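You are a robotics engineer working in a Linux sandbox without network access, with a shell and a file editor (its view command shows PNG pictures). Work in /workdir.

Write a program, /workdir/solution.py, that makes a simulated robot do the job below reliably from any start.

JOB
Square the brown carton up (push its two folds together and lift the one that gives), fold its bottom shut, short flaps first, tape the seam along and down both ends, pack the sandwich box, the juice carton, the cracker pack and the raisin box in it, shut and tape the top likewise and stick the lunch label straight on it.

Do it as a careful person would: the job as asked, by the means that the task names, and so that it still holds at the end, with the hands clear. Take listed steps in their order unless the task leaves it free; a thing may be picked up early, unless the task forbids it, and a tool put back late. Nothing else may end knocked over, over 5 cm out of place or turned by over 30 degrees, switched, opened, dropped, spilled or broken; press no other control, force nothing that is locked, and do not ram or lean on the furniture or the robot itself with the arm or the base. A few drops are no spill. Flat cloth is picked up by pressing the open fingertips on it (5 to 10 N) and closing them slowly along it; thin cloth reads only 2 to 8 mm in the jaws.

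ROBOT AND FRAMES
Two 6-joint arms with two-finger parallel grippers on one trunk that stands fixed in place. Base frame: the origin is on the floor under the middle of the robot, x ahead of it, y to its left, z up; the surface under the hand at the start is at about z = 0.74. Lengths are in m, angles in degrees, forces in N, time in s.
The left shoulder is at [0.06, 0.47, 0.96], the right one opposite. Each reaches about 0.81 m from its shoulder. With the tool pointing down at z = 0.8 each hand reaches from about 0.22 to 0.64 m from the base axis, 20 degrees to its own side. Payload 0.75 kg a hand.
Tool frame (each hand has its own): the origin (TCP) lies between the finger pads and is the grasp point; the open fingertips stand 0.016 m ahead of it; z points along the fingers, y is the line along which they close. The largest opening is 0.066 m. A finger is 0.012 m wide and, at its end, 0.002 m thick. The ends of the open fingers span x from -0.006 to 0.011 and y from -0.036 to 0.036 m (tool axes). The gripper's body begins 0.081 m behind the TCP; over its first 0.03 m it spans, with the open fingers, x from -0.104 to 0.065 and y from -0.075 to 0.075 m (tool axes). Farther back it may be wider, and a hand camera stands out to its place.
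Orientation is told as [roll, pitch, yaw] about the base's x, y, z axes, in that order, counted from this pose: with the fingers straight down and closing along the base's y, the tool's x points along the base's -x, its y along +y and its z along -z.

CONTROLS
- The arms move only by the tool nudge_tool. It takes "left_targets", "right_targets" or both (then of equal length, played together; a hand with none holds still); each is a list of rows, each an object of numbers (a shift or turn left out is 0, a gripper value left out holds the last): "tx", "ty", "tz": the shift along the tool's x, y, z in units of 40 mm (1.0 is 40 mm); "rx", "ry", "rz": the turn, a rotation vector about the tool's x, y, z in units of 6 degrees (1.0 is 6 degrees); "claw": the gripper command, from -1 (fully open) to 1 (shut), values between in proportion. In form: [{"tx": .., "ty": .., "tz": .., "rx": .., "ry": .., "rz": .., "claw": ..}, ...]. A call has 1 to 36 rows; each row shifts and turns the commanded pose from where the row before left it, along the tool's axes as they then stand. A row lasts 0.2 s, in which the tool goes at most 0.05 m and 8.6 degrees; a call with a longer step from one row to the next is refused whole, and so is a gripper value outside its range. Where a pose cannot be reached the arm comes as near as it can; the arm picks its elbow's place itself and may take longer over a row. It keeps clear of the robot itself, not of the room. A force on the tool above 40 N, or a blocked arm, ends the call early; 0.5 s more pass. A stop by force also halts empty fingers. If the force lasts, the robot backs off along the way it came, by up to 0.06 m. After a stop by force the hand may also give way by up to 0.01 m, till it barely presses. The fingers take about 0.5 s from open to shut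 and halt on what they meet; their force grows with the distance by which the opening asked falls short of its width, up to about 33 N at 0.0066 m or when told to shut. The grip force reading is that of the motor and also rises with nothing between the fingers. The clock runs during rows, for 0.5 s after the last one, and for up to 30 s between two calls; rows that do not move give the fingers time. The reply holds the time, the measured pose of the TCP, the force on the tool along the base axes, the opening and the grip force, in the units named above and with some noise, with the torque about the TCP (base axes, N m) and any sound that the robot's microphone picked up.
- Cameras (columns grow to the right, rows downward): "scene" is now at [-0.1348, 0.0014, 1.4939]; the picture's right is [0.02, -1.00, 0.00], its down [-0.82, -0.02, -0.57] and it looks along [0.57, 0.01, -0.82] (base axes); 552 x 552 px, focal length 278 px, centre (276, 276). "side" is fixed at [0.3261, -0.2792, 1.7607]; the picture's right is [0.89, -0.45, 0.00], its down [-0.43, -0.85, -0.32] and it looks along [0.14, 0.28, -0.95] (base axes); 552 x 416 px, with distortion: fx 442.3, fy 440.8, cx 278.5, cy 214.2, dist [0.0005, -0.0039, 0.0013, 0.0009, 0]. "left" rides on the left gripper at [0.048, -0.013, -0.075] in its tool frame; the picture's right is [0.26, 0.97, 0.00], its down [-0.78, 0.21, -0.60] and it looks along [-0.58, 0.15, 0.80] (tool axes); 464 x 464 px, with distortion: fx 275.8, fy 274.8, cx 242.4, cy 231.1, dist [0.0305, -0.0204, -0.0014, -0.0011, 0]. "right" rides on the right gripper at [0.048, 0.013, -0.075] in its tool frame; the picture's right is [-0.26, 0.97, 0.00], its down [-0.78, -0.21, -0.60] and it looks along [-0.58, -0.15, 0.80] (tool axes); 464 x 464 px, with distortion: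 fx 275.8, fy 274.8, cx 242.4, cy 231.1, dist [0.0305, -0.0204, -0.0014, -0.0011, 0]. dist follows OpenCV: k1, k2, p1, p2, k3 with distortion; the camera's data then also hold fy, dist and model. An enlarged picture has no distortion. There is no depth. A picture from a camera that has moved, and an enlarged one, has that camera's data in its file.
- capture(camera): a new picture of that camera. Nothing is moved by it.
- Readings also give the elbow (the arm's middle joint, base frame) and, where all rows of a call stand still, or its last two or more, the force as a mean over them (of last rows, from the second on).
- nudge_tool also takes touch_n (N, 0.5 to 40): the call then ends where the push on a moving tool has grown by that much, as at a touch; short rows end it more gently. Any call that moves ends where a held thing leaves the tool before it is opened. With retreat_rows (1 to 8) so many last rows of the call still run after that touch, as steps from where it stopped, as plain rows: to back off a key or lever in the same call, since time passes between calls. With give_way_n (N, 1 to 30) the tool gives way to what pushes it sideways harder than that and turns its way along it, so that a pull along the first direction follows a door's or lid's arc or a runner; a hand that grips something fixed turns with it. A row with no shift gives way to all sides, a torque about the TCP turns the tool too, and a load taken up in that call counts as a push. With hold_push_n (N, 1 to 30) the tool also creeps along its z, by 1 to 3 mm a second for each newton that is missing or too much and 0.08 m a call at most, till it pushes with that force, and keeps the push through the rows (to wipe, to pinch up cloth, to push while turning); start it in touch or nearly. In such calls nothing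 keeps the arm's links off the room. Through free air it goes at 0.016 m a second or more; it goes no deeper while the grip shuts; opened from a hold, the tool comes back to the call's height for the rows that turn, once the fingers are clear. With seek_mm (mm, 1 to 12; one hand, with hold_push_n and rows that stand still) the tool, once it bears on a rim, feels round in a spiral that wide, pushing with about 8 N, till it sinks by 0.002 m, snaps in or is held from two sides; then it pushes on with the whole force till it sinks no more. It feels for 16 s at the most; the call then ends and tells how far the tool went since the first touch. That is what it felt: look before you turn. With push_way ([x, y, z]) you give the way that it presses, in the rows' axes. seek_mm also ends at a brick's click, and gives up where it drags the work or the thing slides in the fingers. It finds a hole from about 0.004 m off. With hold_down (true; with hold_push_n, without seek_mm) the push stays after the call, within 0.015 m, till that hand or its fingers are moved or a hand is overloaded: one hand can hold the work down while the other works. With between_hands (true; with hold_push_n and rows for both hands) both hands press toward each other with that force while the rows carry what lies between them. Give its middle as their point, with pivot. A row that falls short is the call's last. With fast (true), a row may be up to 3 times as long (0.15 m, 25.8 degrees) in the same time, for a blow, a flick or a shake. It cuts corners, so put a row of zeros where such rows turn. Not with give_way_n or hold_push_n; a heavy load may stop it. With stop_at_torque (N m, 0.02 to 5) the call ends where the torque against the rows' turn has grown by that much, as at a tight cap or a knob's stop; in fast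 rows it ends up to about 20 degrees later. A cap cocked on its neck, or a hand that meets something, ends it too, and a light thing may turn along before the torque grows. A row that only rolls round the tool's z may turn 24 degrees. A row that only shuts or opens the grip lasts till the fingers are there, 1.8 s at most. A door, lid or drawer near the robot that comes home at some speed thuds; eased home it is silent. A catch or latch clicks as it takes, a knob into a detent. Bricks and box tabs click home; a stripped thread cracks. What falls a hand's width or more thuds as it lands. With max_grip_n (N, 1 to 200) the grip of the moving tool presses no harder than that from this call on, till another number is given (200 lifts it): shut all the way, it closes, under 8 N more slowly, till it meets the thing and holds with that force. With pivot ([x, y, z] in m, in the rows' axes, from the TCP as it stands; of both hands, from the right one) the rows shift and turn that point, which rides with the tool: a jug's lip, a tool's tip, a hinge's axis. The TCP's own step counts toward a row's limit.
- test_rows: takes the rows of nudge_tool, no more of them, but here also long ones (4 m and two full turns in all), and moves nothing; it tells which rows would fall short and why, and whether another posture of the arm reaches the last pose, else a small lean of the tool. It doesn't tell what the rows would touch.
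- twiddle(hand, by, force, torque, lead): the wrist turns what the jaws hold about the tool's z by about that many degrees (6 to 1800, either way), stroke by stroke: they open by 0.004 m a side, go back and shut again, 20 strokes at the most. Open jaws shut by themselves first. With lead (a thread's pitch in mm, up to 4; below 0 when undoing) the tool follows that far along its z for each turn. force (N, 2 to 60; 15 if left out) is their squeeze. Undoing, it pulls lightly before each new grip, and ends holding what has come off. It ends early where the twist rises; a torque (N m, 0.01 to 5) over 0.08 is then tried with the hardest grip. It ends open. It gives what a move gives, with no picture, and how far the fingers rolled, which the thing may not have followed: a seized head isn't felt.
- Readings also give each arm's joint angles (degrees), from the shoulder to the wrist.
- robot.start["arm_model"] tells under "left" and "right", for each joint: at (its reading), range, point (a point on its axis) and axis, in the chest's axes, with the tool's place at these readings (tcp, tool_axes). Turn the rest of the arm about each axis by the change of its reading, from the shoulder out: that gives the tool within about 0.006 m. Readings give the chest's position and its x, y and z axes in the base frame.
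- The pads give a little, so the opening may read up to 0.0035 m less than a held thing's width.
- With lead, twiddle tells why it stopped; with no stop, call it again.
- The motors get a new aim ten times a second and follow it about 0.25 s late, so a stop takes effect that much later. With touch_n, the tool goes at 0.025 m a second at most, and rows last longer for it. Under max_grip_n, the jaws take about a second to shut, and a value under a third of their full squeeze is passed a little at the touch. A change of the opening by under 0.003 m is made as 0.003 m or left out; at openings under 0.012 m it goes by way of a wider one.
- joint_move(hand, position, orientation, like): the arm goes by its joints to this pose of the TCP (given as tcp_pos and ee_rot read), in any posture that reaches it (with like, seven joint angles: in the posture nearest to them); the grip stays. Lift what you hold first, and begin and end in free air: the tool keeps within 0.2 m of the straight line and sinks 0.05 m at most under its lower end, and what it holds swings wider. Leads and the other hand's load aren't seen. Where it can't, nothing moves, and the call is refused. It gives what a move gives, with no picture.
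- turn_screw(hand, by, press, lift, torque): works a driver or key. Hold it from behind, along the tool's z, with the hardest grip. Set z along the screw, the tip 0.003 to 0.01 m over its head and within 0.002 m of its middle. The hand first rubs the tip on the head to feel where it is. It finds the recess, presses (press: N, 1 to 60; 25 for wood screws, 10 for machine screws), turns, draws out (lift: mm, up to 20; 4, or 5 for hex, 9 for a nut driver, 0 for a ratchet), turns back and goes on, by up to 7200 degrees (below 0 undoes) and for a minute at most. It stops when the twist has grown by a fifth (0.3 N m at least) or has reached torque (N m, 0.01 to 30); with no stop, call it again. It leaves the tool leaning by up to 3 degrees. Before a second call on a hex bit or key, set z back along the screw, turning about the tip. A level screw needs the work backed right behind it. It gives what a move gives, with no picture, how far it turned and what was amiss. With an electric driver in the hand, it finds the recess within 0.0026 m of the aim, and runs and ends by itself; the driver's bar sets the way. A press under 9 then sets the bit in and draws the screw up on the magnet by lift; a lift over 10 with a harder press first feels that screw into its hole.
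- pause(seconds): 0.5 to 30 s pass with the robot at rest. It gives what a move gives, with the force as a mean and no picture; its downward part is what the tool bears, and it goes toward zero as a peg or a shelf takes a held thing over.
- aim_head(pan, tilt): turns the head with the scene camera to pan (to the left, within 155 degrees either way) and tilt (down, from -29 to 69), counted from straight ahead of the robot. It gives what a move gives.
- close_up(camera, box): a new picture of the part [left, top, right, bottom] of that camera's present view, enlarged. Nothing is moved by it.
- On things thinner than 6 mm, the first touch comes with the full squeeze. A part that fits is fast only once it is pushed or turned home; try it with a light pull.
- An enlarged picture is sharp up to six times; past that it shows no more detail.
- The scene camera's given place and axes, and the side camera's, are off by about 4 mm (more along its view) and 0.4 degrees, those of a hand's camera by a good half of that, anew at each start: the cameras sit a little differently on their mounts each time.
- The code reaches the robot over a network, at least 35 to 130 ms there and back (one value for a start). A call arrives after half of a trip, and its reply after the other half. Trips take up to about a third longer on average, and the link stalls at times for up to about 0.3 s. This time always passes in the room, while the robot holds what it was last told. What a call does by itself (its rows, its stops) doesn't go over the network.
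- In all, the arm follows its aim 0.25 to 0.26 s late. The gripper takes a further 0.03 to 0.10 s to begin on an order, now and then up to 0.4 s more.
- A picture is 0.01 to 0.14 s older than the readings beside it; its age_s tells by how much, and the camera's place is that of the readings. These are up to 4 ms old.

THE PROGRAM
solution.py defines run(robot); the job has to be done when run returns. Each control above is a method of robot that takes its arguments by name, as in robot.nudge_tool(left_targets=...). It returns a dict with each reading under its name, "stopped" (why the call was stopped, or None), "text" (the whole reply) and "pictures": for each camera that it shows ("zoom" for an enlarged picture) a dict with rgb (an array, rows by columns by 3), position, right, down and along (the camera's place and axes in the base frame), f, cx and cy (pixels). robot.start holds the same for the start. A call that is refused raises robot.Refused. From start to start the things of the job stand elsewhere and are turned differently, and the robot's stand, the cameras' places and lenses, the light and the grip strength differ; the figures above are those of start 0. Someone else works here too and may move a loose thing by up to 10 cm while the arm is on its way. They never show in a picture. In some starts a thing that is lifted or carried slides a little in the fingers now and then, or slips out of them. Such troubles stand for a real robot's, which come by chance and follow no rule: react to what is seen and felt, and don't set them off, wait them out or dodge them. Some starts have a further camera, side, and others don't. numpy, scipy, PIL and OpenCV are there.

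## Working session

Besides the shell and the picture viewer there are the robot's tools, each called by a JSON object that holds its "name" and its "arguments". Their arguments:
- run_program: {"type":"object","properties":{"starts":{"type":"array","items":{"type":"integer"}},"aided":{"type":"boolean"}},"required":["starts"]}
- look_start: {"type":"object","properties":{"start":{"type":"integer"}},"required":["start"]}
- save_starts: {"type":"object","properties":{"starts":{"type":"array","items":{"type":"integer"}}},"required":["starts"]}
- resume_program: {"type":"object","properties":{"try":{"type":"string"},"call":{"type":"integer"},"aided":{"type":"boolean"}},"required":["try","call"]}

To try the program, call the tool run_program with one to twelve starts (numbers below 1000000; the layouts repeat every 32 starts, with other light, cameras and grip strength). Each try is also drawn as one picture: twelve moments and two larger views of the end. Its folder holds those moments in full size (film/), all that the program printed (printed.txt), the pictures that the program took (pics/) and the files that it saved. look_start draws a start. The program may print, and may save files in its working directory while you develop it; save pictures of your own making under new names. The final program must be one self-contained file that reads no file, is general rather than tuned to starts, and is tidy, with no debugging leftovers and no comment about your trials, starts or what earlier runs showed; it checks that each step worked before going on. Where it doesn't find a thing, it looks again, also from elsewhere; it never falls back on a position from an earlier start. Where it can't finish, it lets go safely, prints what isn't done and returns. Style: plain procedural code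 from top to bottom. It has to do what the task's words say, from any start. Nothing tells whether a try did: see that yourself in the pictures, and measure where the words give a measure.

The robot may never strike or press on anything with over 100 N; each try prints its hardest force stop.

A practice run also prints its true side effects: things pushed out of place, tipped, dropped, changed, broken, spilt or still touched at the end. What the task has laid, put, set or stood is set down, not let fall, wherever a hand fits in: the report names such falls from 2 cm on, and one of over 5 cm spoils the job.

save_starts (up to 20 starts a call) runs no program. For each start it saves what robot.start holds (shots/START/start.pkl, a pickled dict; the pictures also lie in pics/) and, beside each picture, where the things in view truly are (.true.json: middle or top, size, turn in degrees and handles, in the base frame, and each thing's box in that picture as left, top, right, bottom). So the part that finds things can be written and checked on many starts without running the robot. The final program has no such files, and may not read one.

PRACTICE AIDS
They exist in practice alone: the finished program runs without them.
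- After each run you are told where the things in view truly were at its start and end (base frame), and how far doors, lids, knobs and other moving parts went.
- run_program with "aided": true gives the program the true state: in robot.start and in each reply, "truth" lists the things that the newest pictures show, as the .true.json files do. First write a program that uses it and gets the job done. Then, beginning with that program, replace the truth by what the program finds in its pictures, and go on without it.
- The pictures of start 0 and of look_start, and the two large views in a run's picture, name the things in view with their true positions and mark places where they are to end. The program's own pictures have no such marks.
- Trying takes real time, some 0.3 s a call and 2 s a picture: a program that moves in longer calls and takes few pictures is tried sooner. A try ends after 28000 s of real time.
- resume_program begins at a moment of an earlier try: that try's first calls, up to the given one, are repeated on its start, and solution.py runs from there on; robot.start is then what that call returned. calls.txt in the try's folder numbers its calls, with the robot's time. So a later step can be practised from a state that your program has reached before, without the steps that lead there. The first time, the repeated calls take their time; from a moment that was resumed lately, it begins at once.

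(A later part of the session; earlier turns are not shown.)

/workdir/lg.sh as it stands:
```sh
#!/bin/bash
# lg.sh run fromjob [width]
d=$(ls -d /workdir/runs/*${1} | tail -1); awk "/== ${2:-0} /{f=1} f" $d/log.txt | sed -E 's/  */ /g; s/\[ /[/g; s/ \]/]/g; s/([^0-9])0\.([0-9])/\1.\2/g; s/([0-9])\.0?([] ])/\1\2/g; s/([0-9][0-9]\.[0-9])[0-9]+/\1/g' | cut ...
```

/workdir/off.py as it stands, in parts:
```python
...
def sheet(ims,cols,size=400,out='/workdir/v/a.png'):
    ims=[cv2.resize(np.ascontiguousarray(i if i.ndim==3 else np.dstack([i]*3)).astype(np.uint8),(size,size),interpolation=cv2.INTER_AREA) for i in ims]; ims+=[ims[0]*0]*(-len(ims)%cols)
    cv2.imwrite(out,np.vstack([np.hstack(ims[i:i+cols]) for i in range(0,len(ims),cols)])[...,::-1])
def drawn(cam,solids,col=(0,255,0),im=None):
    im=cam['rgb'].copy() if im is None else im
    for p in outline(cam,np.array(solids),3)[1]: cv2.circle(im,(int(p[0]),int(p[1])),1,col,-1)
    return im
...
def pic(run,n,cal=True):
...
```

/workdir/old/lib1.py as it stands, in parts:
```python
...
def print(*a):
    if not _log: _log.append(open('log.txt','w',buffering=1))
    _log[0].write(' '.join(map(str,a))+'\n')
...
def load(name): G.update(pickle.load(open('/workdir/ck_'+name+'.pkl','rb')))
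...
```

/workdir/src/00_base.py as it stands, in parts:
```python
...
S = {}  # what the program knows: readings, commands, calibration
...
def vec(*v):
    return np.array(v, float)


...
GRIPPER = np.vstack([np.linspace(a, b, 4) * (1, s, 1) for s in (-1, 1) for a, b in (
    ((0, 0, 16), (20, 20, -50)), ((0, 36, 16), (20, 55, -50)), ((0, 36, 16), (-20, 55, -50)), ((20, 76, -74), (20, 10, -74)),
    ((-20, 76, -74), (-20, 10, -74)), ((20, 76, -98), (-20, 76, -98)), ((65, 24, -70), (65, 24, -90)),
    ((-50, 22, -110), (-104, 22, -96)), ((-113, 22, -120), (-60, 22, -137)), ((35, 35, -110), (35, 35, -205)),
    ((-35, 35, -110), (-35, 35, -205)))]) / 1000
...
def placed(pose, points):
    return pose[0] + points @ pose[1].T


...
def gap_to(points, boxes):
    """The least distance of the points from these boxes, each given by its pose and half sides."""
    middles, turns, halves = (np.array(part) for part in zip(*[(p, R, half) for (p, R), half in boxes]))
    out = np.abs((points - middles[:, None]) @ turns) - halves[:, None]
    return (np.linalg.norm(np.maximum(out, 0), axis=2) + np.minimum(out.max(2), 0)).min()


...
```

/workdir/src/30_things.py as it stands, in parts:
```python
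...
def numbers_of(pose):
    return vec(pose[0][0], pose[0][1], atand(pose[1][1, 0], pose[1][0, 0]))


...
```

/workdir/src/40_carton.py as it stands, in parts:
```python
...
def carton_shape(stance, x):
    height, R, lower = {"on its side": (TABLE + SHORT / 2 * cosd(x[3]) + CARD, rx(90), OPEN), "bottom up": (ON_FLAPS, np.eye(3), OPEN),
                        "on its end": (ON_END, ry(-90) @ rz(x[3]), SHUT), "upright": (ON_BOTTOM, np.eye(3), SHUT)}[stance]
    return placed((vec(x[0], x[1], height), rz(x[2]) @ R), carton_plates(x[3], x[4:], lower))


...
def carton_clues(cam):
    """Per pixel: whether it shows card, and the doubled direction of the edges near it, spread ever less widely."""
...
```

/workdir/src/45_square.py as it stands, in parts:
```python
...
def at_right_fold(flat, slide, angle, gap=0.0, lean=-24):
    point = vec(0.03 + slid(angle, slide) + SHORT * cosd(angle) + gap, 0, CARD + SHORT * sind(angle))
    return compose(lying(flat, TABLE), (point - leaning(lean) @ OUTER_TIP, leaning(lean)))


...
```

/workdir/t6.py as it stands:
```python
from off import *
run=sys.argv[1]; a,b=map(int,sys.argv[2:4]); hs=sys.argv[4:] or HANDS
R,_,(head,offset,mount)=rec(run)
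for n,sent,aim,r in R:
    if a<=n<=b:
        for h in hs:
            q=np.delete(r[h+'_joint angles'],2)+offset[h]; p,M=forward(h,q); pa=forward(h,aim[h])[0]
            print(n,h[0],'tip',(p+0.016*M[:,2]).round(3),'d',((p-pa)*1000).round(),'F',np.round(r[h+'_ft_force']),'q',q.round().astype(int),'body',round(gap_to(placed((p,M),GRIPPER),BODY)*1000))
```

{"name": "run_program", "arguments": {"starts": [2,5,10,11,12,15], "aided": true}}

```text
start 2: the program ran to its end; ended at 263 s after 139 calls; force stops 0; side effects: none; picture: runs/067_start2/film.png
truly, at the start (base frame, m): brown carton middle [0.314, 0.016, 0.742], turned -100.0 degrees; sandwich box middle [0.466, 0.275, 0.764], turned -91.0 degrees; brown carton inside top [0.271, 0.024, 0.818], turned -100.0 degrees; juice carton middle [0.388, 0.276, 0.763], turned -91.0 degrees; cracker pack middle [0.315, 0.277, 0.758], turned -91.0 degrees; raisin box middle [0.245, 0.278, 0.755], turned -91.0 degrees; lunch label middle [0.412, -0.322, 0.815], turned -87.0 degrees; brown carton back wall middle [0.288, -0.132, 0.751], turned to 178.0 degrees (shut 90.0, open 0.0); brown carton back bottom flap middle [0.2, -0.116, 0.751], turned to 0.0 degrees (shut 90.0, open 0.0); brown carton left wall middle [0.32, 0.046, 0.748], turned to 2.0 degrees (shut 90.0, open 0.0); brown carton front bottom flap middle [0.227, 0.032, 0.742], turned to 0.0 degrees (shut 90.0, open 0.0); brown carton left bottom flap middle [0.236, 0.061, 0.748], turned to 0.0 degrees (shut 90.0, open 0.0); brown carton back top flap middle [0.375, -0.147, 0.751], turned to 0.0 degrees (shut 90.0, open 0.0); brown carton front top flap middle [0.402, 0.0, 0.742], turned to 0.0 degrees (shut 90.0, open 0.0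); lunch tray middle [0.358, 0.277, 0.745], turned -91.0 degrees; brown carton left top flap middle [0.403, 0.031, 0.748], turned to 0.0 degrees (shut 90.0, open 0.0)
truly, at the end (base frame, m): brown carton middle [0.329, 0.022, 0.742], turned -93.0 degrees; sandwich box middle [0.466, 0.275, 0.764], turned -91.0 degrees; brown carton inside top [0.284, 0.024, 0.818], turned -93.0 degrees; juice carton middle [0.388, 0.276, 0.763], turned -91.0 degrees; cracker pack middle [0.315, 0.277, 0.758], turned -91.0 degrees; raisin box middle [0.245, 0.278, 0.755], turned -91.0 degrees; lunch label middle [0.412, -0.322, 0.815], turned -87.0 degrees; red tape gun middle [0.267, -0.415, 0.769], turned -79.0 degrees; lunch tray middle [0.358, 0.277, 0.745], turned -91.0 degrees; label feeder middle [0.438, -0.321, 0.777], turned -87.0 degrees; brown carton right bottom flap middle [0.235, -0.154, 0.744], turned to 0.1 degrees (shut 90.0, open 0.0); brown carton back bottom flap middle [0.233, -0.123, 0.751], turned to 0.0 degrees (shut 90.0, open 0.0); brown carton back wall middle [0.321, -0.128, 0.751], turned to 178.0 degrees (shut 90.0, open 0.0)
truly, parts that move: brown carton back wall turns from 90 (shut) to 0 (open) degrees: 178 at the start, 178 to 178 on the way, 178 at the end; brown carton back bottom flap turns from 90 (shut) to 0 (open) degrees: 0 at the start, 0 to 0 on the way, 0 at the end; brown carton left wall turns from 90 (shut) to 0 (open) degrees: 2 at the start, 2 to 2 on the way, 2 at the end; brown carton front bottom flap turns from 90 (shut) to 0 (open) degrees: 0 at the start, 0 to 0.1 on the way, 0.1 at the end; brown carton left bottom flap turns from 90 (shut) to 0 (open) degrees: 0 at the start, 0 to 0.2 on the way, 0.2 at the end; brown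 carton back top flap turns from 90 (shut) to 0 (open) degrees: 0 at the start, 0 to 0 on the way, 0 at the end; brown carton front top flap turns from 90 (shut) to 0 (open) degrees: 0 at the start, 0 to 0 on the way, 0 at the end; brown carton left top flap turns from 90 (shut) to 0 (open) degrees: 0 at the start, 0 to 0 on the way, 0 at the end
Stopped, since the carton has been moved. Not done: square the carton up; stand it bottom up; fold the short bottom flaps; turn it for taping; fold the long bottom flaps; tape the bottom; lay it on its end; stand it upright; pack the sandwich box; pack the juice carton; pack the cracker pack; pack the raisin box; fold the short top flaps; turn it for taping; fold the long top flaps; tape the top; stick the label on

start 5: the program ran to its end; ended at 514 s after 252 calls; force stops 1, the hardest at 40 N; side effects: none; picture: runs/067_start5/film.png
truly, at the start (base frame, m): brown carton middle [0.331, -0.054, 0.742], turned -115.0 degrees; sandwich box middle [0.475, 0.236, 0.764], turned -90.0 degrees; brown carton inside top [0.291, -0.035, 0.819], turned -115.0 degrees; juice carton middle [0.397, 0.237, 0.763], turned -90.0 degrees; cracker pack middle [0.324, 0.237, 0.758], turned -90.0 degrees; raisin box middle [0.254, 0.238, 0.755], turned -90.0 degrees; lunch label middle [0.438, -0.364, 0.815], turned -97.0 degrees; brown carton front top flap middle [0.411, -0.092, 0.742], turned to 0.0 degrees (shut 90.0, open 0.0); brown carton back top flap middle [0.347, -0.228, 0.751], turned to 0.0 degrees (shut 90.0, open 0.0); brown carton left top flap middle [0.421, -0.063, 0.749], turned to 0.0 degrees (shut 90.0, open 0.0); brown carton back wall middle [0.267, -0.19, 0.751], turned to 178.0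 degrees (shut 90.0, open 0.0); brown carton left wall middle [0.344, -0.027, 0.749], turned to 2.0 degrees (shut 90.0, open 0.0); lunch tray middle [0.367, 0.237, 0.745], turned -90.0 degrees; brown carton front bottom flap middle [0.251, -0.016, 0.742], turned to 0.0 degrees (shut 90.0, open 0.0); brown carton back bottom flap middle [0.187, -0.152, 0.751], turned to 0.0 degrees (shut 90.0, open 0.0); label feeder middle [0.463, -0.367, 0.777], turned -97.0 degrees
truly, at the end (base frame, m): brown carton middle [0.297, -0.155, 0.866], turned -28.0 degrees; sandwich box middle [0.475, 0.236, 0.764], turned -90.0 degrees; brown carton inside top [0.333, -0.087, 0.911], turned -28.0 degrees; juice carton middle [0.397, 0.237, 0.763], turned -90.0 degrees; cracker pack middle [0.324, 0.237, 0.758], turned -90.0 degrees; raisin box middle [0.254, 0.238, 0.755], turned -90.0 degrees; lunch label middle [0.438, -0.364, 0.815], turned -97.0 degrees; red tape gun middle [0.236, -0.356, 0.769], turned -90.0 degrees; brown carton front bottom flap middle [0.311, -0.128, 0.94], turned to 52.3 degrees (shut 90.0, open 0.0); label feeder middle [0.463, -0.367, 0.777], turned -97.0 degrees; brown carton right bottom flap middle [0.396, -0.119, 0.914], turned to 88.7 degrees (shut 90.0, open 0.0); brown carton front top flap middle [0.297, -0.154, 0.778], turned to 1.5 degrees (shut 90.0, open 0.0); lunch tray middle [0.367, 0.237, 0.745], turned -90.0 degrees; brown carton left bottom flap middle [0.274, -0.057, 0.914], turned to 88.7 degrees (shut 90.0, open 0.0); brown carton back bottom flap middle [0.359, -0.048, 0.94], turned to 52.8 degrees (shut 90.0, open 0.0); brown carton left wall middle [0.241, -0.038, 0.866], turned to 87.8 degrees (shut 90.0, open 0.0)
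truly, parts that move: brown carton front top flap turns from 90 (shut) to 0 (open) degrees: 0 at the start, -0.1 to 2.2 on the way, 1.5 at the end; brown carton back top flap turns from 90 (shut) to 0 (open) degrees: 0 at the start, 0 to 3.3 on the way, 1.1 at the end; brown carton left top flap turns from 90 (shut) to 0 (open) degrees: 0 at the start, 0 to 0 on the way, -0 at the end; brown carton back wall turns from 90 (shut) to 0 (open) degrees: 178 at the start, 45 to 178 on the way, 92.2 at the end; brown carton left wall turns from 90 (shut) to 0 (open) degrees: 2 at the start, 2 to 135 on the way, 87.8 at the end; brown carton front bottom flap turns from 90 (shut) to 0 (open) degrees: 0 at the start, -1.4 to 90.3 on the way, 52.3 at the end; brown carton back bottom flap turns from 90 (shut) to 0 (open) degrees: 0 at the start, 0 to 90.2 on the way, 52.8 at the end; brown carton left bottom flap turns from 90 (shut) to 0 (open) degrees: 0 at the start, 0 to 134.8 on the way, 88.7 at the end
Stopped, since a hand was stopped: out of reach. Not done: tape the bottom; lay it on its end; stand it upright; pack the sandwich box; pack the juice carton; pack the cracker pack; pack the raisin box; fold the short top flaps; turn it for taping; fold the long top flaps; tape the top; stick the label on

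start 10: the program ran to its end; ended at 269 s after 152 calls; force stops 0; side effects: none; picture: runs/067_start10/film.png
truly, at the start (base frame, m): brown carton middle [0.498, -0.055, 0.742], turned -73.0 degrees; sandwich box middle [0.57, 0.378, 0.764], turned 2.0 degrees; brown carton inside top [0.456, -0.069, 0.818], turned -73.0 degrees; juice carton middle [0.572, 0.301, 0.763], turned 2.0 degrees; cracker pack middle [0.574, 0.228, 0.758], turned 2.0 degrees; raisin box middle [0.576, 0.158, 0.755], turned 2.0 degrees; lunch label middle [0.612, -0.365, 0.815], turned -85.0 degrees; brown carton left bottom flap middle [0.408, -0.052, 0.748], turned to 0.0 degrees (shut 90.0, open 0.0); brown carton front bottom flap middle [0.413, -0.082, 0.742], turned to 0.0 degrees (shut 90.0, open 0.0); brown carton back bottom flap middle [0.458, -0.225, 0.751], turned to 0.0 degrees (shut 90.0, open 0.0); brown carton left wall middle [0.489, -0.027, 0.748], turned to 2.0 degrees (shut 90.0, open 0.0); brown carton back wall middle [0.542, -0.199, 0.751], turned to 178.0 degrees (shut 90.0, open 0.0); brown carton left top flap middle [0.571, -0.002, 0.748], turned to 0.0 degrees (shut 90.0, open 0.0); brown carton front top flap middle [0.583, -0.029, 0.742], turned to 0.0 degrees (shut 90.0, open 0.0); brown carton back top flap middle [0.627, -0.173, 0.751], turned to 0.0 degrees (shut 90.0, open 0.0); lunch tray middle [0.573, 0.271, 0.745], turned 2.0 degrees
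truly, at the end (base frame, m): brown carton middle [0.45, -0.022, 0.742], turned -85.0 degrees; sandwich box middle [0.57, 0.378, 0.764], turned 2.0 degrees; brown carton inside top [0.406, -0.025, 0.818], turned -85.0 degrees; juice carton middle [0.572, 0.301, 0.763], turned 2.0 degrees; cracker pack middle [0.574, 0.228, 0.758], turned 2.0 degrees; raisin box middle [0.576, 0.158, 0.755], turned 2.0 degrees; lunch label middle [0.612, -0.365, 0.815], turned -85.0 degrees; red tape gun middle [0.432, -0.459, 0.769], turned -87.0 degrees; brown carton right bottom flap middle [0.38, -0.208, 0.744], turned to 0.1 degrees (shut 90.0, open 0.0); brown carton back bottom flap middle [0.374, -0.178, 0.751], turned to 0.2 degrees (shut 90.0, open 0.0)
truly, parts that move: brown carton left bottom flap turns from 90 (shut) to 0 (open) degrees: 0 at the start, -0.1 to 0.3 on the way, 0.3 at the end; brown carton front bottom flap turns from 90 (shut) to 0 (open) degrees: 0 at the start, 0 to 0.5 on the way, 0.1 at the end; brown carton back bottom flap turns from 90 (shut) to 0 (open) degrees: 0 at the start, -0.2 to 0.4 on the way, 0.2 at the end; brown carton left wall turns from 90 (shut) to 0 (open) degrees: 2 at the start, 2 to 5.2 on the way, 2 at the end; brown carton back wall turns from 90 (shut) to 0 (open) degrees: 178 at the start, 174.8 to 178 on the way, 178 at the end; brown carton left top flap turns from 90 (shut) to 0 (open) degrees: 0 at the start, 0 to 0 on the way, 0 at the end; brown carton front top flap turns from 90 (shut) to 0 (open) degrees: 0 at the start, 0 to 0.1 on the way, 0.1 at the end; brown carton back top flap turns from 90 (shut) to 0 (open) degrees: 0 at the start, 0 to 0 on the way, 0 at the end
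Stopped, since a hand was stopped: stopped in row 3 (right hand): the arm was blocked; the commanded pose is now the measured. Not done: square the carton up; stand it bottom up; fold the short bottom flaps; turn it for taping; fold the long bottom flaps; tape the bottom; lay it on its end; stand it upright; pack the sandwich box; pack the juice carton; pack the cracker pack; pack the raisin box; fold the short top flaps; turn it for taping; fold the long top flaps; tape the top; stick the label on

start 11: the program ran to its end; ended at 523 s after 271 calls; force stops 0; side effects: none; picture: runs/067_start11/film.png
truly, at the start (base frame, m): brown carton middle [0.324, 0.022, 0.742], turned -114.0 degrees; sandwich box middle [0.465, 0.264, 0.764], turned -91.0 degrees; brown carton inside top [0.283, 0.04, 0.818], turned -114.0 degrees; juice carton middle [0.387, 0.266, 0.763], turned -91.0 degrees; cracker pack middle [0.314, 0.267, 0.758], turned -91.0 degrees; raisin box middle [0.244, 0.268, 0.755], turned -91.0 degrees; lunch label middle [0.43, -0.331, 0.815], turned -66.0 degrees; brown carton left wall middle [0.336, 0.049, 0.748], turned to 2.0 degrees (shut 90.0, open 0.0); brown carton left top flap middle [0.414, 0.014, 0.748], turned to 0.0 degrees (shut 90.0, open 0.0); brown carton front top flap middle [0.405, -0.015, 0.742], turned to 0.0 degrees (shut 90.0, open 0.0); brown carton back wall middle [0.262, -0.114, 0.751], turned to 178.0 degrees (shut 90.0, open 0.0); lunch tray middle [0.357, 0.266, 0.745], turned -91.0 degrees; brown carton back top flap middle [0.343, -0.151, 0.751], turned to 0.0 degrees (shut 90.0, open 0.0); brown carton left bottom flap middle [0.259, 0.085, 0.748], turned to 0.0 degrees (shut 90.0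, open 0.0); brown carton front bottom flap middle [0.243, 0.059, 0.742], turned to 0.0 degrees (shut 90.0, open 0.0); brown carton back bottom flap middle [0.181, -0.078, 0.751], turned to 0.0 degrees (shut 90.0, open 0.0)
truly, at the end (base frame, m): brown carton middle [0.3, -0.16, 0.866], turned -27.0 degrees; sandwich box middle [0.465, 0.264, 0.764], turned -91.0 degrees; brown carton inside top [0.334, -0.091, 0.911], turned -27.0 degrees; juice carton middle [0.387, 0.266, 0.763], turned -91.0 degrees; cracker pack middle [0.314, 0.267, 0.758], turned -91.0 degrees; raisin box middle [0.244, 0.268, 0.755], turned -91.0 degrees; lunch label middle [0.43, -0.331, 0.815], turned -66.0 degrees; red tape gun middle [0.244, -0.419, 0.769], turned -86.0 degrees; brown carton front bottom flap middle [0.313, -0.133, 0.94], turned to 52.3 degrees (shut 90.0, open 0.0); lunch tray middle [0.357, 0.266, 0.745], turned -91.0 degrees; brown carton right bottom flap middle [0.398, -0.122, 0.914], turned to 88.5 degrees (shut 90.0, open 0.0); label feeder middle [0.454, -0.32, 0.777], turned -66.0 degrees; brown carton front top flap middle [0.3, -0.159, 0.778], turned to 1.8 degrees (shut 90.0, open 0.0); brown carton left bottom flap middle [0.274, -0.062, 0.914], turned to 88.5 degrees (shut 90.0, open 0.0); brown carton left wall middle [0.241, -0.044, 0.866], turned to 88.1 degrees (shut 90.0, open 0.0); brown carton back bottom flap middle [0.359, -0.052, 0.94], turned to 52.9 degrees (shut 90.0, open 0.0)
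truly, parts that move: brown carton left wall turns from 90 (shut) to 0 (open) degrees: 2 at the start, 2 to 135 on the way, 88.1 at the end; brown carton left top flap turns from 90 (shut) to 0 (open) degrees: 0 at the start, 0 to 0 on the way, -0 at the end; brown carton front top flap turns from 90 (shut) to 0 (open) degrees: 0 at the start, 0 to 3.3 on the way, 1.8 at the end; brown carton back wall turns from 90 (shut) to 0 (open) degrees: 178 at the start, 45 to 178 on the way, 91.9 at the end; brown carton back top flap turns from 90 (shut) to 0 (open) degrees: 0 at the start, -0.2 to 4.1 on the way, 0.9 at the end; brown carton left bottom flap turns from 90 (shut) to 0 (open) degrees: 0 at the start, 0 to 131.3 on the way, 88.5 at the end; brown carton front bottom flap turns from 90 (shut) to 0 (open) degrees: 0 at the start, -1.4 to 90.3 on the way, 52.3 at the end; brown carton back bottom flap turns from 90 (shut) to 0 (open) degrees: 0 at the start, 0 to 90.3 on the way, 52.9 at the end
Stopped, since the fingers have missed the tape gun's handle. Not done: tape the bottom; lay it on its end; stand it upright; pack the sandwich box; pack the juice carton; pack the cracker pack; pack the raisin box; fold the short top flaps; turn it for taping; fold the long top flaps; tape the top; stick the label on

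start 12: the program ran to its end; ended at 989 s after 497 calls; force stops 0; side effects: none; picture: runs/067_start12/film.png
truly, at the start (base frame, m): brown carton middle [0.436, 0.092, 0.742], turned -92.0 degrees; sandwich box middle [0.323, 0.487, 0.764], turned 44.0 degrees; brown carton inside top [0.391, 0.094, 0.819], turned -92.0 degrees; juice carton middle [0.378, 0.431, 0.763], turned 44.0 degrees; cracker pack middle [0.429, 0.379, 0.758], turned 44.0 degrees; raisin box middle [0.478, 0.329, 0.755], turned 44.0 degrees; lunch label middle [0.448, -0.251, 0.815], turned -96.0 degrees; cane basket middle [0.545, -0.478, 0.76], turned -90.0 degrees; red napkin middle [0.573, -0.495, 0.765], its own corners [[0.52, -0.403, 0.746], [0.52, -0.548, 0.747], [0.6, -0.587, 0.789], [0.634, -0.407, 0.746]], 35% lying open; lunch tray middle [0.399, 0.41, 0.745], turned 44.0 degrees; red tape gun middle [0.315, -0.28, 0.769], turned -92.0 degrees; brown carton left bottom flap middle [0.352, 0.125, 0.748], turned to 0.0 degrees (shut 90.0, open 0.0); label feeder middle [0.474, -0.254, 0.777], turned -96.0 degrees; brown carton left wall middle [0.437, 0.123, 0.748], turned to 2.0 degrees (shut 90.0, open 0.0); brown carton front bottom flap middle [0.347, 0.095, 0.742], turned to 0.0 degrees (shut 90.0, open 0.0); brown carton left top flap middle [0.522, 0.12, 0.748], turned to 0.0 degrees (shut 90.0, open 0.0)
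truly, at the end (base frame, m): brown carton middle [0.367, 0.001, 0.792], turned -31.0 degrees; sandwich box middle [0.277, -0.031, 0.767], turned 58.0 degrees; brown carton inside top [0.328, -0.065, 0.748], turned -31.0 degrees; juice carton middle [0.387, -0.093, 0.766], turned 59.0 degrees; cracker pack middle [0.336, -0.059, 0.757], turned 58.0 degrees; raisin box middle [0.346, -0.041, 0.782], turned 58.0 degrees; lunch label middle [0.308, -0.093, 0.845], turned -121.0 degrees; red tape gun middle [0.313, -0.328, 0.769], turned -97.0 degrees; lunch tray middle [0.399, 0.409, 0.745], turned 44.0 degrees; brown carton back wall middle [0.294, -0.134, 0.792], turned to 92.0 degrees (shut 90.0, open 0.0); brown carton back top flap middle [0.313, -0.101, 0.843], turned to 90.2 degrees (shut 90.0, open 0.0); label feeder middle [0.474, -0.254, 0.777], turned -96.0 degrees; brown carton right top flap middle [0.389, -0.103, 0.839], turned to 89.9 degrees (shut 90.0, open 0.0)
truly, parts that move: brown carton left bottom flap turns from 90 (shut) to 0 (open) degrees: 0 at the start, 0 to 132.8 on the way, 89.7 at the end; brown carton left wall turns from 90 (shut) to 0 (open) degrees: 2 at the start, 2 to 135 on the way, 88 at the end; brown carton front bottom flap turns from 90 (shut) to 0 (open) degrees: 0 at the start, -1.5 to 90.3 on the way, 90 at the end; brown carton left top flap turns from 90 (shut) to 0 (open) degrees: 0 at the start, 0 to 125.8 on the way, 89.9 at the end; brown carton back bottom flap turns from 90 (shut) to 0 (open) degrees: 0.5 at the start, -1.2 to 90.4 on the way, 90 at the end; brown carton back wall turns from 90 (shut) to 0 (open) degrees: 178 at the start, 45 to 178 on the way, 92 at the end; brown carton front top flap turns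 from 90 (shut) to 0 (open) degrees: 0 at the start, -0.3 to 90.3 on the way, 90.2 at the end; brown carton back top flap turns from 90 (shut) to 0 (open) degrees: 0 at the start, -1.8 to 90.3 on the way, 90.2 at the end
The carton is packed, taped and labelled.

start 15: the program ran to its end; ended at 352 s after 166 calls; force stops 0; side effects: none; picture: runs/067_start15/film.png
truly, at the start (base frame, m): brown carton middle [0.499, 0.062, 0.742], turned -95.0 degrees; sandwich box middle [0.616, 0.325, 0.764], turned -90.0 degrees; brown carton inside top [0.455, 0.065, 0.819], turned -95.0 degrees; juice carton middle [0.538, 0.325, 0.763], turned -90.0 degrees; cracker pack middle [0.465, 0.325, 0.758], turned -90.0 degrees; raisin box middle [0.395, 0.324, 0.755], turned -90.0 degrees; lunch label middle [0.565, -0.333, 0.815], turned -77.0 degrees; brown carton back bottom flap middle [0.397, -0.079, 0.751], turned to 0.0 degrees (shut 90.0, open 0.0); brown carton back wall middle [0.485, -0.088, 0.751], turned to 178.0 degrees (shut 90.0, open 0.0); brown carton front bottom flap middle [0.411, 0.07, 0.742], turned to 0.0 degrees (shut 90.0, open 0.0); brown carton left bottom flap middle [0.417, 0.099, 0.749], turned to 0.0 degrees (shut 90.0, open 0.0); brown carton left wall middle [0.502, 0.092, 0.749], turned to 2.0 degrees (shut 90.0, open 0.0); lunch tray middle [0.508, 0.325, 0.745], turned -90.0 degrees; brown carton back top flap middle [0.574, -0.096, 0.751], turned to 0.0 degrees (shut 90.0, open 0.0); brown carton front top flap middle [0.588, 0.053, 0.742], turned to 0.0 degrees (shut 90.0, open 0.0); brown carton left top flap middle [0.586, 0.084, 0.749], turned to 0.0 degrees (shut 90.0, open 0.0)
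truly, at the end (base frame, m): brown carton middle [0.355, 0.09, 0.742], turned -90.0 degrees; sandwich box middle [0.616, 0.325, 0.764], turned -90.0 degrees; brown carton inside top [0.311, 0.09, 0.818], turned -90.0 degrees; juice carton middle [0.538, 0.325, 0.763], turned -90.0 degrees; cracker pack middle [0.465, 0.325, 0.758], turned -90.0 degrees; raisin box middle [0.395, 0.324, 0.755], turned -90.0 degrees; lunch label middle [0.565, -0.333, 0.815], turned -77.0 degrees; red tape gun middle [0.401, -0.328, 0.769], turned -85.0 degrees; brown carton left bottom flap middle [0.27, 0.12, 0.748], turned to 0.1 degrees (shut 90.0, open 0.0)
truly, parts that move: brown carton back bottom flap turns from 90 (shut) to 0 (open) degrees: 0 at the start, 0 to 0.4 on the way, 0.4 at the end; brown carton back wall turns from 90 (shut) to 0 (open) degrees: 178 at the start, 178 to 178 on the way, 178 at the end; brown carton front bottom flap turns from 90 (shut) to 0 (open) degrees: 0 at the start, 0 to 0.3 on the way, 0.2 at the end; brown carton left bottom flap turns from 90 (shut) to 0 (open) degrees: 0 at the start, 0 to 0.2 on the way, 0.1 at the end; brown carton left wall turns from 90 (shut) to 0 (open) degrees: 2 at the start, 2 to 2 on the way, 2 at the end; brown carton back top flap turns from 90 (shut) to 0 (open) degrees: 0 at the start, 0 to 0 on the way, 0 at the end; brown carton front top flap turns from 90 (shut) to 0 (open) degrees: 0 at the start, 0 to 0 on the way, 0 at the end; brown carton left top flap turns from 90 (shut) to 0 (open) degrees: 0 at the start, 0 to 0 on the way, 0 at the end
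Stopped, since it does not come out right. Not done: square the carton up; stand it bottom up; fold the short bottom flaps; turn it for taping; fold the long bottom flaps; tape the bottom; lay it on its end; stand it upright; pack the sandwich box; pack the juice carton; pack the cracker pack; pack the raisin box; fold the short top flaps; turn it for taping; fold the long top flaps; tape the top; stick the label on
```

```bash
cd /workdir; for s in 2 10 15; do echo "--- $s"; ./lg.sh 067_start$s 1 130 | head -24; done; for s in 5 11; do echo "--- $s"; ./lg.sh 067_start$s 6 130 | head -26; done
```

```text
--- 2
[61] == 1 square_up t=120 cpu=5
[63] seen on its side [.3 -.056] [-100 88 0 0 0 0] .000 | m[.301 -.058 .746] y-100 t0 rw=2
[64] place [.025] 651.8
[64] place [.325 -.055 -91.5 .085] 4.560
[64] place [0 .022] 2.040
[68] confirm [-2 0 0] 283
[69] l p[.304 .082 .767] d[-.1 3.6 1.1] a.4 F[-3 6.9 21.1] w.0658 q[57 32 105 3 31 -6]
[69] r p[.302 -.153 .772] d[-1.9 -2.3 3.2] a.5 F[-4.9 -6.9 32.2] w.0655 q[54 25 118 -6 27 23]
[74] seen on its side [.324 -.051] [-92 88 0 0 0 0] .000 | m[.325 -.053 .746] y-93 t0 rw=2
[75] place [.14] 32.7
[75] place [.325 -.055 -91.5 .085] 4.560
[75] place [0 .007] .180
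[79] confirm [-20 1 -2] 3776
[79] TROUBLE the carton has been moved
[86] seen on its side [.325 -.051] [-93 88 0 0 0 0] .000 | m[.325 -.053 .746] y-93 t0 rw=2
[87] place [.14] 31.9
[87] place [.325 -.055 -91.5 .085] 4.560
[87] place [0 .007] .180
[91] confirm [-20 1 -2] 3799
[91] TROUBLE the carton has been moved
[98] seen on its side [.325 -.051] [-92 89 0 0 0 0] .000 | m[.325 -.053 .746] y-93 t0 rw=2
[99] place [.14] 32.3
[99] place [.325 -.055 -91.5 .085] 4.560
[99] place [0 .007] .180
--- 10
[55] == 1 square_up t=101 cpu=5
[56] seen on its side [.523 -.125] [-73 88 0 0 0 0] .000 | m[.52 -.127 .746] y-73 t0 
[57] place [.085] 1782.7
[57] place [.457 -.09 -87 .12] .260
[57] place [-.011 .007] 1.210
[61] confirm [0 0 0] 0
[62] l p[.464 .001 .766] d[-1.3 4 .3] a.4 F[-10.8 13.2 17.6] w.066 q[50 62 46 1 60 -15]
[62] r p[.528 -.222 .77] d[-1.2 -3.3 .9] a.4 F[-4.2 -3 17.6] w.0654 q[26 44 81 8 48 -47]
[67] seen on its side [.46 -.094] [-86 88 0 0 0 0] .020 | m[.46 -.097 .746] y-85 t0 
[68] place [.12] .620
[68] place [.457 -.09 -87 .12] .260
[72] confirm [-2 -1 0] 604
[74] table 2.700 [-10.5 8.9 12.3]
[76] l p[.445 .093 .762] d[.1 1.8 1.3] a.4 F[-7.4 7 2.3] w.0 q[43 42 90 14 28 32]
[76] r p[.475 -.251 .779] d[.7 -1.3 1.3] a.3 F[-5.5 -2.1 2.7] w.066 q[20 33 105 37 34 -14]
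[78] STOP stopped in row 6 (right hand): the arm was blocked; the commanded pose is now the measured one
[78] TROUBLE a hand was stopped: stopped in row 6 (right hand): the arm was blocked; the commanded pose is now the measured
[87] seen on its side [.473 -.102] [-83 88 0 0 0 0] .010 | m[.472 -.105 .746] y-83 t0 
[88] place [.12] 6.390
[88] place [.457 -.09 -87 .12] .260
[88] place [0 0] .000
[92] confirm [-1 -1 0] 161
[93] l p[.436 .028 .766] d[-.2 2.1 .6] a.6 F[-.3 1.6 16.3] w.0653 q[51 52 66 -3 50 3]
[93] r p[.462 -.2 .769] d[-2.1 -2.8 .6] a.2 F[-7.4 -5.4 17.6] w.0658 q[32 36 97 6 38 -30]
--- 15
[56] == 1 square_up t=99 cpu=5
[57] seen on its side [.498 -.013] [-95 89 0 0 0 0] .000 | m[.492 -.013 .746] y-95 t0 
[58] place [.14] 218.2
[58] place [.355 .03 -90 .12] 1.540
[58] place [0 0] .000
[62] confirm [0 0 0] 0
[63] l p[.488 .125 .763] d[-1.2 3.4 -2.2] a.5 F[1.7 .7 12.6] w.0659 q[38 46 76 3 47 -20]
[63] r p[.462 -.106 .769] d[-3.5 -2.7 .4] a.4 F[-4.4 -4.6 18.6] w.0659 q[42 44 79 2 45 -1]
[68] seen on its side [.363 .028] [-89 88 0 0 0 0] .000 | m[.359 .028 .746] y-89 t0 
[69] place [.12] 6.770
[69] place [.355 .03 -90 .12] 1.540
[73] confirm [-1 0 0] 80
[75] table -.500 [-7.4 9.4 18.2]
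[77] l p[.357 .215 .757] d[-1.1 2.3 -.1] a.2 F[-4 3.8 3] w.0 q[36 25 126 45 15 -5]
[77] r p[.368 -.127 .78] d[.5 1.1 2.6] a.5 F[-5.5 -4.7 5.2] w.0655 q[43 28 113 39 20 11]
[92] seen on its side [.364 .019] [-88 89 0 0 0 0] .000 | m[.359 .018 .746] y-88 t0 
[93] place [.12] 6.150
[93] place [.355 .03 -90 .12] 1.540
[93] place [0 0] .000
[97] confirm [1 0 0] 109
[98] l p[.336 .157 .764] d[-1.5 6.6 -1.3] a.8 F[-3.1 5.6 21.2] w.0655 q[50 28 114 -4 28 2]
[98] r p[.342 -.078 .77] d[-2.6 -3.8 .9] a.6 F[-2.7 -5.1 24.3] w.0655 q[54 35 98 0 36 5]
[103] seen on its side [.361 .026] [-90 88 0 0 0 0] .010 | m[.356 .026 .746] y-89 t0 
[104] place [.12] 8.250
--- 5
[163] == 6 tape_seam bottom up t=381 cpu=21
[164] seen bottom up [.33 -.089] [-28 2 87 90 53 54] .010 | m[.335 -.088 .866] y-28 t90 bbf=53 fbf=52 ftf=2 lbf=89 rbf=89 rw=88
[164] here 1.430
[169] gun [.75 -.75 0] .976
[172] gun width .024
[176] held [54.2 -.039 -.003] .560 .022
[176] TROUBLE the tape gun does not hang as it should
[182] STOP stopped in row 12 (right hand): the force on the tool passed its limit at 40 N (the readings are from after the stop); 
[186] STOP stopped in row 8 (right hand): the held thing left the tool; the commanded pose is now the measured one
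[186] TROUBLE a hand was stopped: stopped in row 8 (right hand): the held thing left the tool; the commanded pose is now the
[195] seen bottom up [.33 -.089] [-28 2 87 90 53 54] .010 | m[.335 -.088 .866] y-28 t90 bbf=53 fbf=52 ftf=2 lbf=89 rbf=89 rw=88
[195] here 1.430
[199] right hand out of reach, approached as far as the arm can: row 2 (row 2: the arm would meet the robot's body; short by .02 m
[199] TROUBLE a hand was stopped: out of reach
[208] seen bottom up [.33 -.089] [-28 3 84 90 52 54] .010 | m[.335 -.088 .866] y-28 t90 bbf=53 fbf=52 ftf=2 lbf=89 rbf=89 rw=88
[208] here 1.430
[212] right hand out of reach, approached as far as the arm can: row 2 (row 2: the arm would meet the robot's body; short by .017 
[212] TROUBLE a hand was stopped: out of reach
[221] seen bottom up [.33 -.089] [-28 3 84 88 52 54] .010 | m[.335 -.088 .866] y-28 t90 bbf=53 fbf=52 ftf=2 lbf=89 rbf=89 rw=88
[221] here 1.430
[225] right hand out of reach, approached as far as the arm can: row 2 (row 2: the arm would meet the robot's body; short by .018 
[225] TROUBLE a hand was stopped: out of reach
[234] seen bottom up [.33 -.089] [-28 3 84 88 52 54] .010 | m[.335 -.088 .866] y-28 t90 bbf=53 fbf=52 ftf=2 lbf=89 rbf=89 rw=88
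[234] here 1.430
[238] right hand out of reach, approached as far as the arm can: row 2 (row 2: the arm would meet the robot's body; short by .017 
[238] TROUBLE a hand was stopped: out of reach
--- 11
[175] == 6 tape_seam bottom up t=389 cpu=25
[176] seen bottom up [.34 -.094] [-26 2 88 91 54 53] .010 | m[.337 -.092 .866] y-27 t90 bbf=53 fbf=52 ftf=2 lbf=88 rbf=88 rw=88
[176] here .392
[181] gun [0 .938 0] .978
[184] gun width .028
[184] TROUBLE the fingers have missed the tape gun's handle
[191] seen bottom up [.34 -.094] [-26 2 88 91 54 53] .010 | m[.337 -.092 .866] y-27 t90 fbf=52 ftf=2 lbf=88 lw=88 rbf=88 rw=88
[191] here .392
[196] gun [.188 .563 0] .979
[199] gun width .028
[199] TROUBLE the fingers have missed the tape gun's handle
[206] seen bottom up [.34 -.094] [-26 2 88 91 54 53] .010 | m[.337 -.092 .866] y-27 t90 fbf=52 ftf=2 lbf=88 lw=88 rbf=88 rw=88
[206] here .392
[211] gun [0 .937 0] .971
[214] gun width .027
[214] TROUBLE the fingers have missed the tape gun's handle
[221] seen bottom up [.34 -.094] [-26 2 88 91 54 53] .010 | m[.337 -.092 .866] y-27 t90 fbf=52 ftf=2 lbf=88 lw=88 rbf=88 rw=88
[221] here .392
[226] gun [0 .75 0] .978
[229] gun width .027
[229] TROUBLE the fingers have missed the tape gun's handle
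[236] seen bottom up [.34 -.094] [-26 2 88 91 54 53] .010 | m[.337 -.092 .866] y-27 t90 fbf=52 ftf=2 lbf=88 lw=88 rbf=88 rw=88
[236] here .392
[241] gun [-.187 .75 0] .976
[244] gun width .027
[244] TROUBLE the fingers have missed the tape gun's handle
```

```bash
cd /workdir && python3 t6.py 067_start15 75 82 | cut -c1-100; python3 t6.py 067_start10 76 79 | cut -c1-100; python3 t6.py 067_start12 72 84 | cut -c1-100;  python3 - <<'E'
import sys; sys.path.insert(0,'/workdir')
from off import *
s,t=pickle.load(open('runs/067_start2/ck1.pkl','rb')); S.update(s)
a=pic('067_start2',79); b=pic('067_start2',74)
sh=lambda c:(carton_clues(c)[0]+1)*127
sheet([drawn(a,carton_shape('on its side',vec(.324,-.051,-92,88,0,0,0,0))),sh(a),sh(b)],3,420)
E
```

```text
75 l tip [0.359 0.226 0.74 ] d [-1.  3.  3.] F [-7.  9. 18.] q [ 33  25 128  54  14 -16] body 88
75 r tip [ 0.368 -0.136  0.781] d [-2.  1.  0.] F [1. 1. 6.] q [ 42  25 116  36  21  10] body 101
76 l tip [0.359 0.226 0.742] d [-1.  3. -1.] F [ 3. -2. -6.] q [ 33  24 128  51  14 -13] body 88
76 r tip [ 0.368 -0.131  0.774] d [-2.  5. 11.] F [-6. -3. 21.] q [ 42  26 116  41  19   5] body 100
77 l tip [0.359 0.21  0.742] d [-1.  2. -0.] F [-4.  4.  3.] q [ 35  25 126  48  14  -7] body 88
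77 r tip [ 0.37  -0.121  0.766] d [0. 1. 3.] F [-6. -5.  5.] q [ 43  29 113  38  19  10] body 101
78 l tip [0.349 0.176 0.753] d [-12. -32.  10.] F [-1.  0. -4.] q [ 40  25 124  47  15  -6] body 78
78 r tip [ 0.345 -0.085  0.776] d [-24.  37.  13.] F [-0.  0. -6.] q [ 48  28 112  38  19  11] body 
79 l tip [0.349 0.175 0.754] d [-12. -32.  11.] F [-0. -0. -5.] q [ 40  25 124  47  15  -6] body 79
79 r tip [ 0.343 -0.083  0.806] d [-26.  34.  11.] F [ 1.  0. -7.] q [ 49  24 111  31  23  20] body 
80 l tip [0.356 0.199 0.751] d [-5. -9.  3.] F [ 5. -5. -5.] q [ 36  24 126  50  15  -9] body 85
80 r tip [ 0.357 -0.092  0.835] d [-11.   7.  -2.] F [-1.  0. -7.] q [ 47  21 108  22  30  29] body 
81 l tip [0.363 0.087 0.754] d [-1. -0.  1.] F [ 1. -2.  3.] q [ 42  34 118 113  25 -61] body 91
81 r tip [ 0.364 -0.098  0.903] d [-4. -1. -5.] F [-6. -7. -1.] q [ 46  14 103  16  41  36] body 162
82 l tip [0.362 0.088 0.753] d [-1. -0.  1.] F [ 1. -2.  3.] q [ 42  34 118 113  25 -61] body 91
82 r tip [ 0.364 -0.098  0.894] d [ -5.  -2. -10.] F [-6. -7. -1.] q [48 17 99  8 47 44] body 160
76 l tip [0.448 0.088 0.747] d [-0.  2.  1.] F [-7.  7.  2.] q [42 41 90 15 29 36] body 173
76 r tip [ 0.477 -0.244  0.764] d [ 1. -1.  1.] F [-6. -2.  3.] q [ 19  33 105  40  34 -16] body 210
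77 l tip [0.449 0.085 0.749] d [ 0. -1.  3.] F [-0. 20. -4.] q [42 42 89 14 30 36] body 175
77 r tip [ 0.48  -0.243  0.766] d [ 4. -0.  3.] F [  1. -23.  -4.] q [ 19  33 104  39  34 -15] body 
78 l tip [0.449 0.085 0.75 ] d [ 1. -1.  4.] F [1. 0. 0.] q [42 41 89 15 29 35] body 175
78 r tip [ 0.482 -0.242  0.789] d [ 6. -4. -5.] F [ 0. -0.  3.] q [ 19  30 104  37  36 -12] body 217
79 l tip [0.45  0.084 0.751] d [ 1. -1.  1.] F [ 4. -2. -4.] q [42 41 89 15 29 35] body 176
79 r tip [ 0.482 -0.242  0.789] d [0. 0. 0.] F [-2. -0.  3.] q [ 19  30 104  37  36 -12] body 217
72 l tip [0.375 0.251 0.76 ] d [-0. -1.  0.] F [ 2. -0.  3.] q [ 27  22 127  45  21 -15] body 108
72 r tip [ 0.366 -0.109  0.782] d [ 1. -1.  1.] F [2. 1. 4.] q [ 46  27 112  28  20  25] body 96
74 l tip [0.374 0.252 0.746] d [-1.  0. -1.] F [-1.  0.  4.] q [ 27  24 127  49  19 -20] body 106
74 r tip [ 0.366 -0.109  0.781] d [ 1. -1.  0.] F [2. 0. 4.] q [ 46  27 112  28  20  25] body 96
75 l tip [0.374 0.252 0.742] d [-1.  1.  5.] F [-15.  13.  28.] q [ 27  25 127  52  19 -22] body 105
75 r tip [ 0.365 -0.11   0.781] d [ 1. -1. -0.] F [1. 1. 4.] q [ 46  27 112  28  20  25] body 96
76 l tip [0.375 0.253 0.744] d [-1.  2. -1.] F [ 3. -2. -6.] q [ 27  24 127  50  19 -20] body 106
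76 r tip [ 0.366 -0.109  0.763] d [ 1. -1.  0.] F [2. 2. 4.] q [ 46  29 112  32  18  21] body 94
77 l tip [0.375 0.238 0.746] d [0. 1. 1.] F [-6.  3.  4.] q [ 29  25 126  49  19 -16] body 107
77 r tip [ 0.365 -0.095  0.763] d [ 0. -2. -0.] F [-6. -6.  4.] q [ 47  31 110  29  18  24] body 93
78 l tip [0.378 0.235 0.746] d [ 3. -2.  1.] F [ 2. 21. -1.] q [ 29  25 125  48  18 -17] body 108
78 r tip [ 0.365 -0.092  0.764] d [-0.  1.  1.] F [ -3. -22.  -5.] q [ 47  31 109  28  18  25] body 
79 l tip [0.378 0.235 0.746] d [ 3. -1.  1.] F [ 2. 20. -2.] q [ 29  25 125  48  18 -16] body 108
79 r tip [ 0.367 -0.088  0.796] d [1. 0. 2.] F [ -1. -21.  -5.] q [ 47  27 108  23  23  31] body 100
80 l tip [0.373 0.235 0.749] d [-2. -1. -1.] F [ 6.  1. -9.] q [ 29  24 126  50  19 -18] body 105
80 r tip [ 0.366 -0.074  0.832] d [ 0. -4. -5.] F [-0. -6. -6.] q [ 49  24 104  16  30  40] body 113
81 l tip [0.371 0.108 0.754] d [ 0.  1. -1.] F [2. 1. 2.] q [ 37  34 118 103  28 -58] body 102
81 r tip [ 0.366 -0.081  0.907] d [-0. -3. -0.] F [-6. -8.  3.] q [ 48  15 101  12  41  45] body 163
82 l tip [0.37  0.109 0.753] d [ 0.  2. -2.] F [1. 1. 2.] q [ 37  34 118 103  28 -58] body 102
82 r tip [ 0.366 -0.079  0.904] d [ 0. -2. -0.] F [-4. -8.  9.] q [50 18 96  5 47 51] body 165
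83 l tip [0.373 0.128 0.764] d [ 2.  1. -1.] F [ 5. -4. -7.] q [ 34  31 121 101  30 -57] body 106
83 r tip [ 0.366 -0.08   0.904] d [ 0. -2. -0.] F [-6. -8.  8.] q [50 18 96  5 47 51] body 165
84 l tip [0.375 0.176 0.914] d [ 2. -0. -0.] F [-0. -1. -5.] q [ 27   5 123  60  39 -16] body 161
84 r tip [ 0.366 -0.079  0.904] d [ 1. -2. -1.] F [-4. -7.  9.] q [50 18 96  5 47 51] body 165
```

View /workdir/v/a.png

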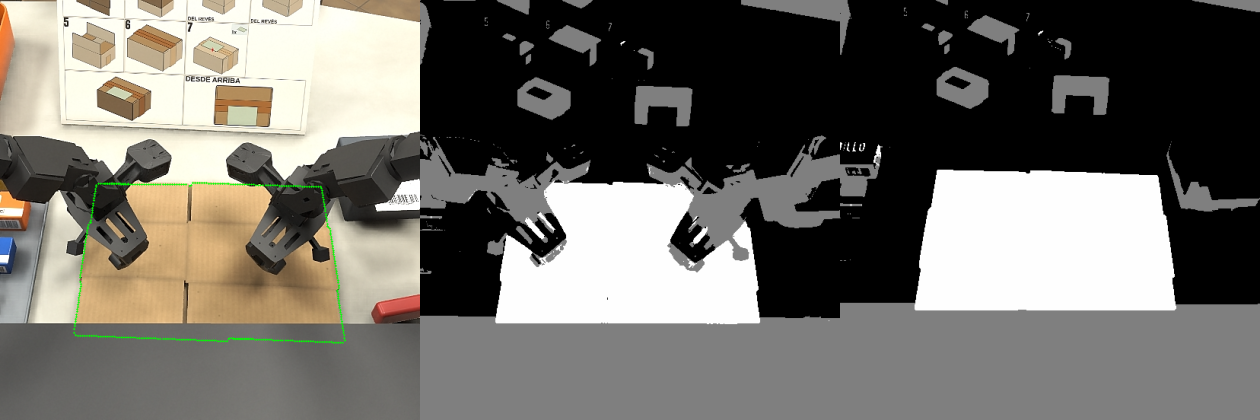

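```bash
cd /workdir && python3 - <<'E'
import sys; sys.path.insert(0,'/workdir')
from off import *
s,t=pickle.load(open('runs/067_start15/ck1.pkl','rb')); S.update(s)
print(numbers_of(S['at']['gun']),t['red tape gun'])
for n in (57,62,68,73,92):
    p=pic('067_start15',n); print(n,p['T'].get('red tape gun',{}).get('centre'),p['T'].get('red tape gun',{}).get('yaw'))
x=vec(.363,.028,-89)
pose=at_right_fold(x,(0.12,32,80),2,0.015)
print({k:round(1000*gap_to(placed(pose,GRIPPER),[b])) for k,b in S['things'].items()})
ims=[pic('067_start15',n)['rgb'] for n in (57,68,73)]
sheet(ims,3,420)
E
```

```text
[  0.4118  -0.3347 -92.    ] {'name': 'red tape gun', 'centre': [0.408, -0.331, 0.769], 'size': [0.307, 0.125, 0.058], 'yaw': -92.0, 'tilt': 0, 'foot_top_z': [0.74, 0.798], 'handles': [[0.394, -0.237, 0.769]], 'n': 56}
57 [0.408, -0.331, 0.769] -92.0
62 None None
68 [0.4, -0.33, 0.769] -88.0
73 None None
92 [0.4, -0.329, 0.769] -87.0
{'carton': -5, 'back': 190, 'sandwich box': 435, 'juice carton': 400, 'cracker pack': 386, 'raisin box': 396, 'tray': 343, 'gun': 62, 'gun handle': 14, 'feeder': 106}
```

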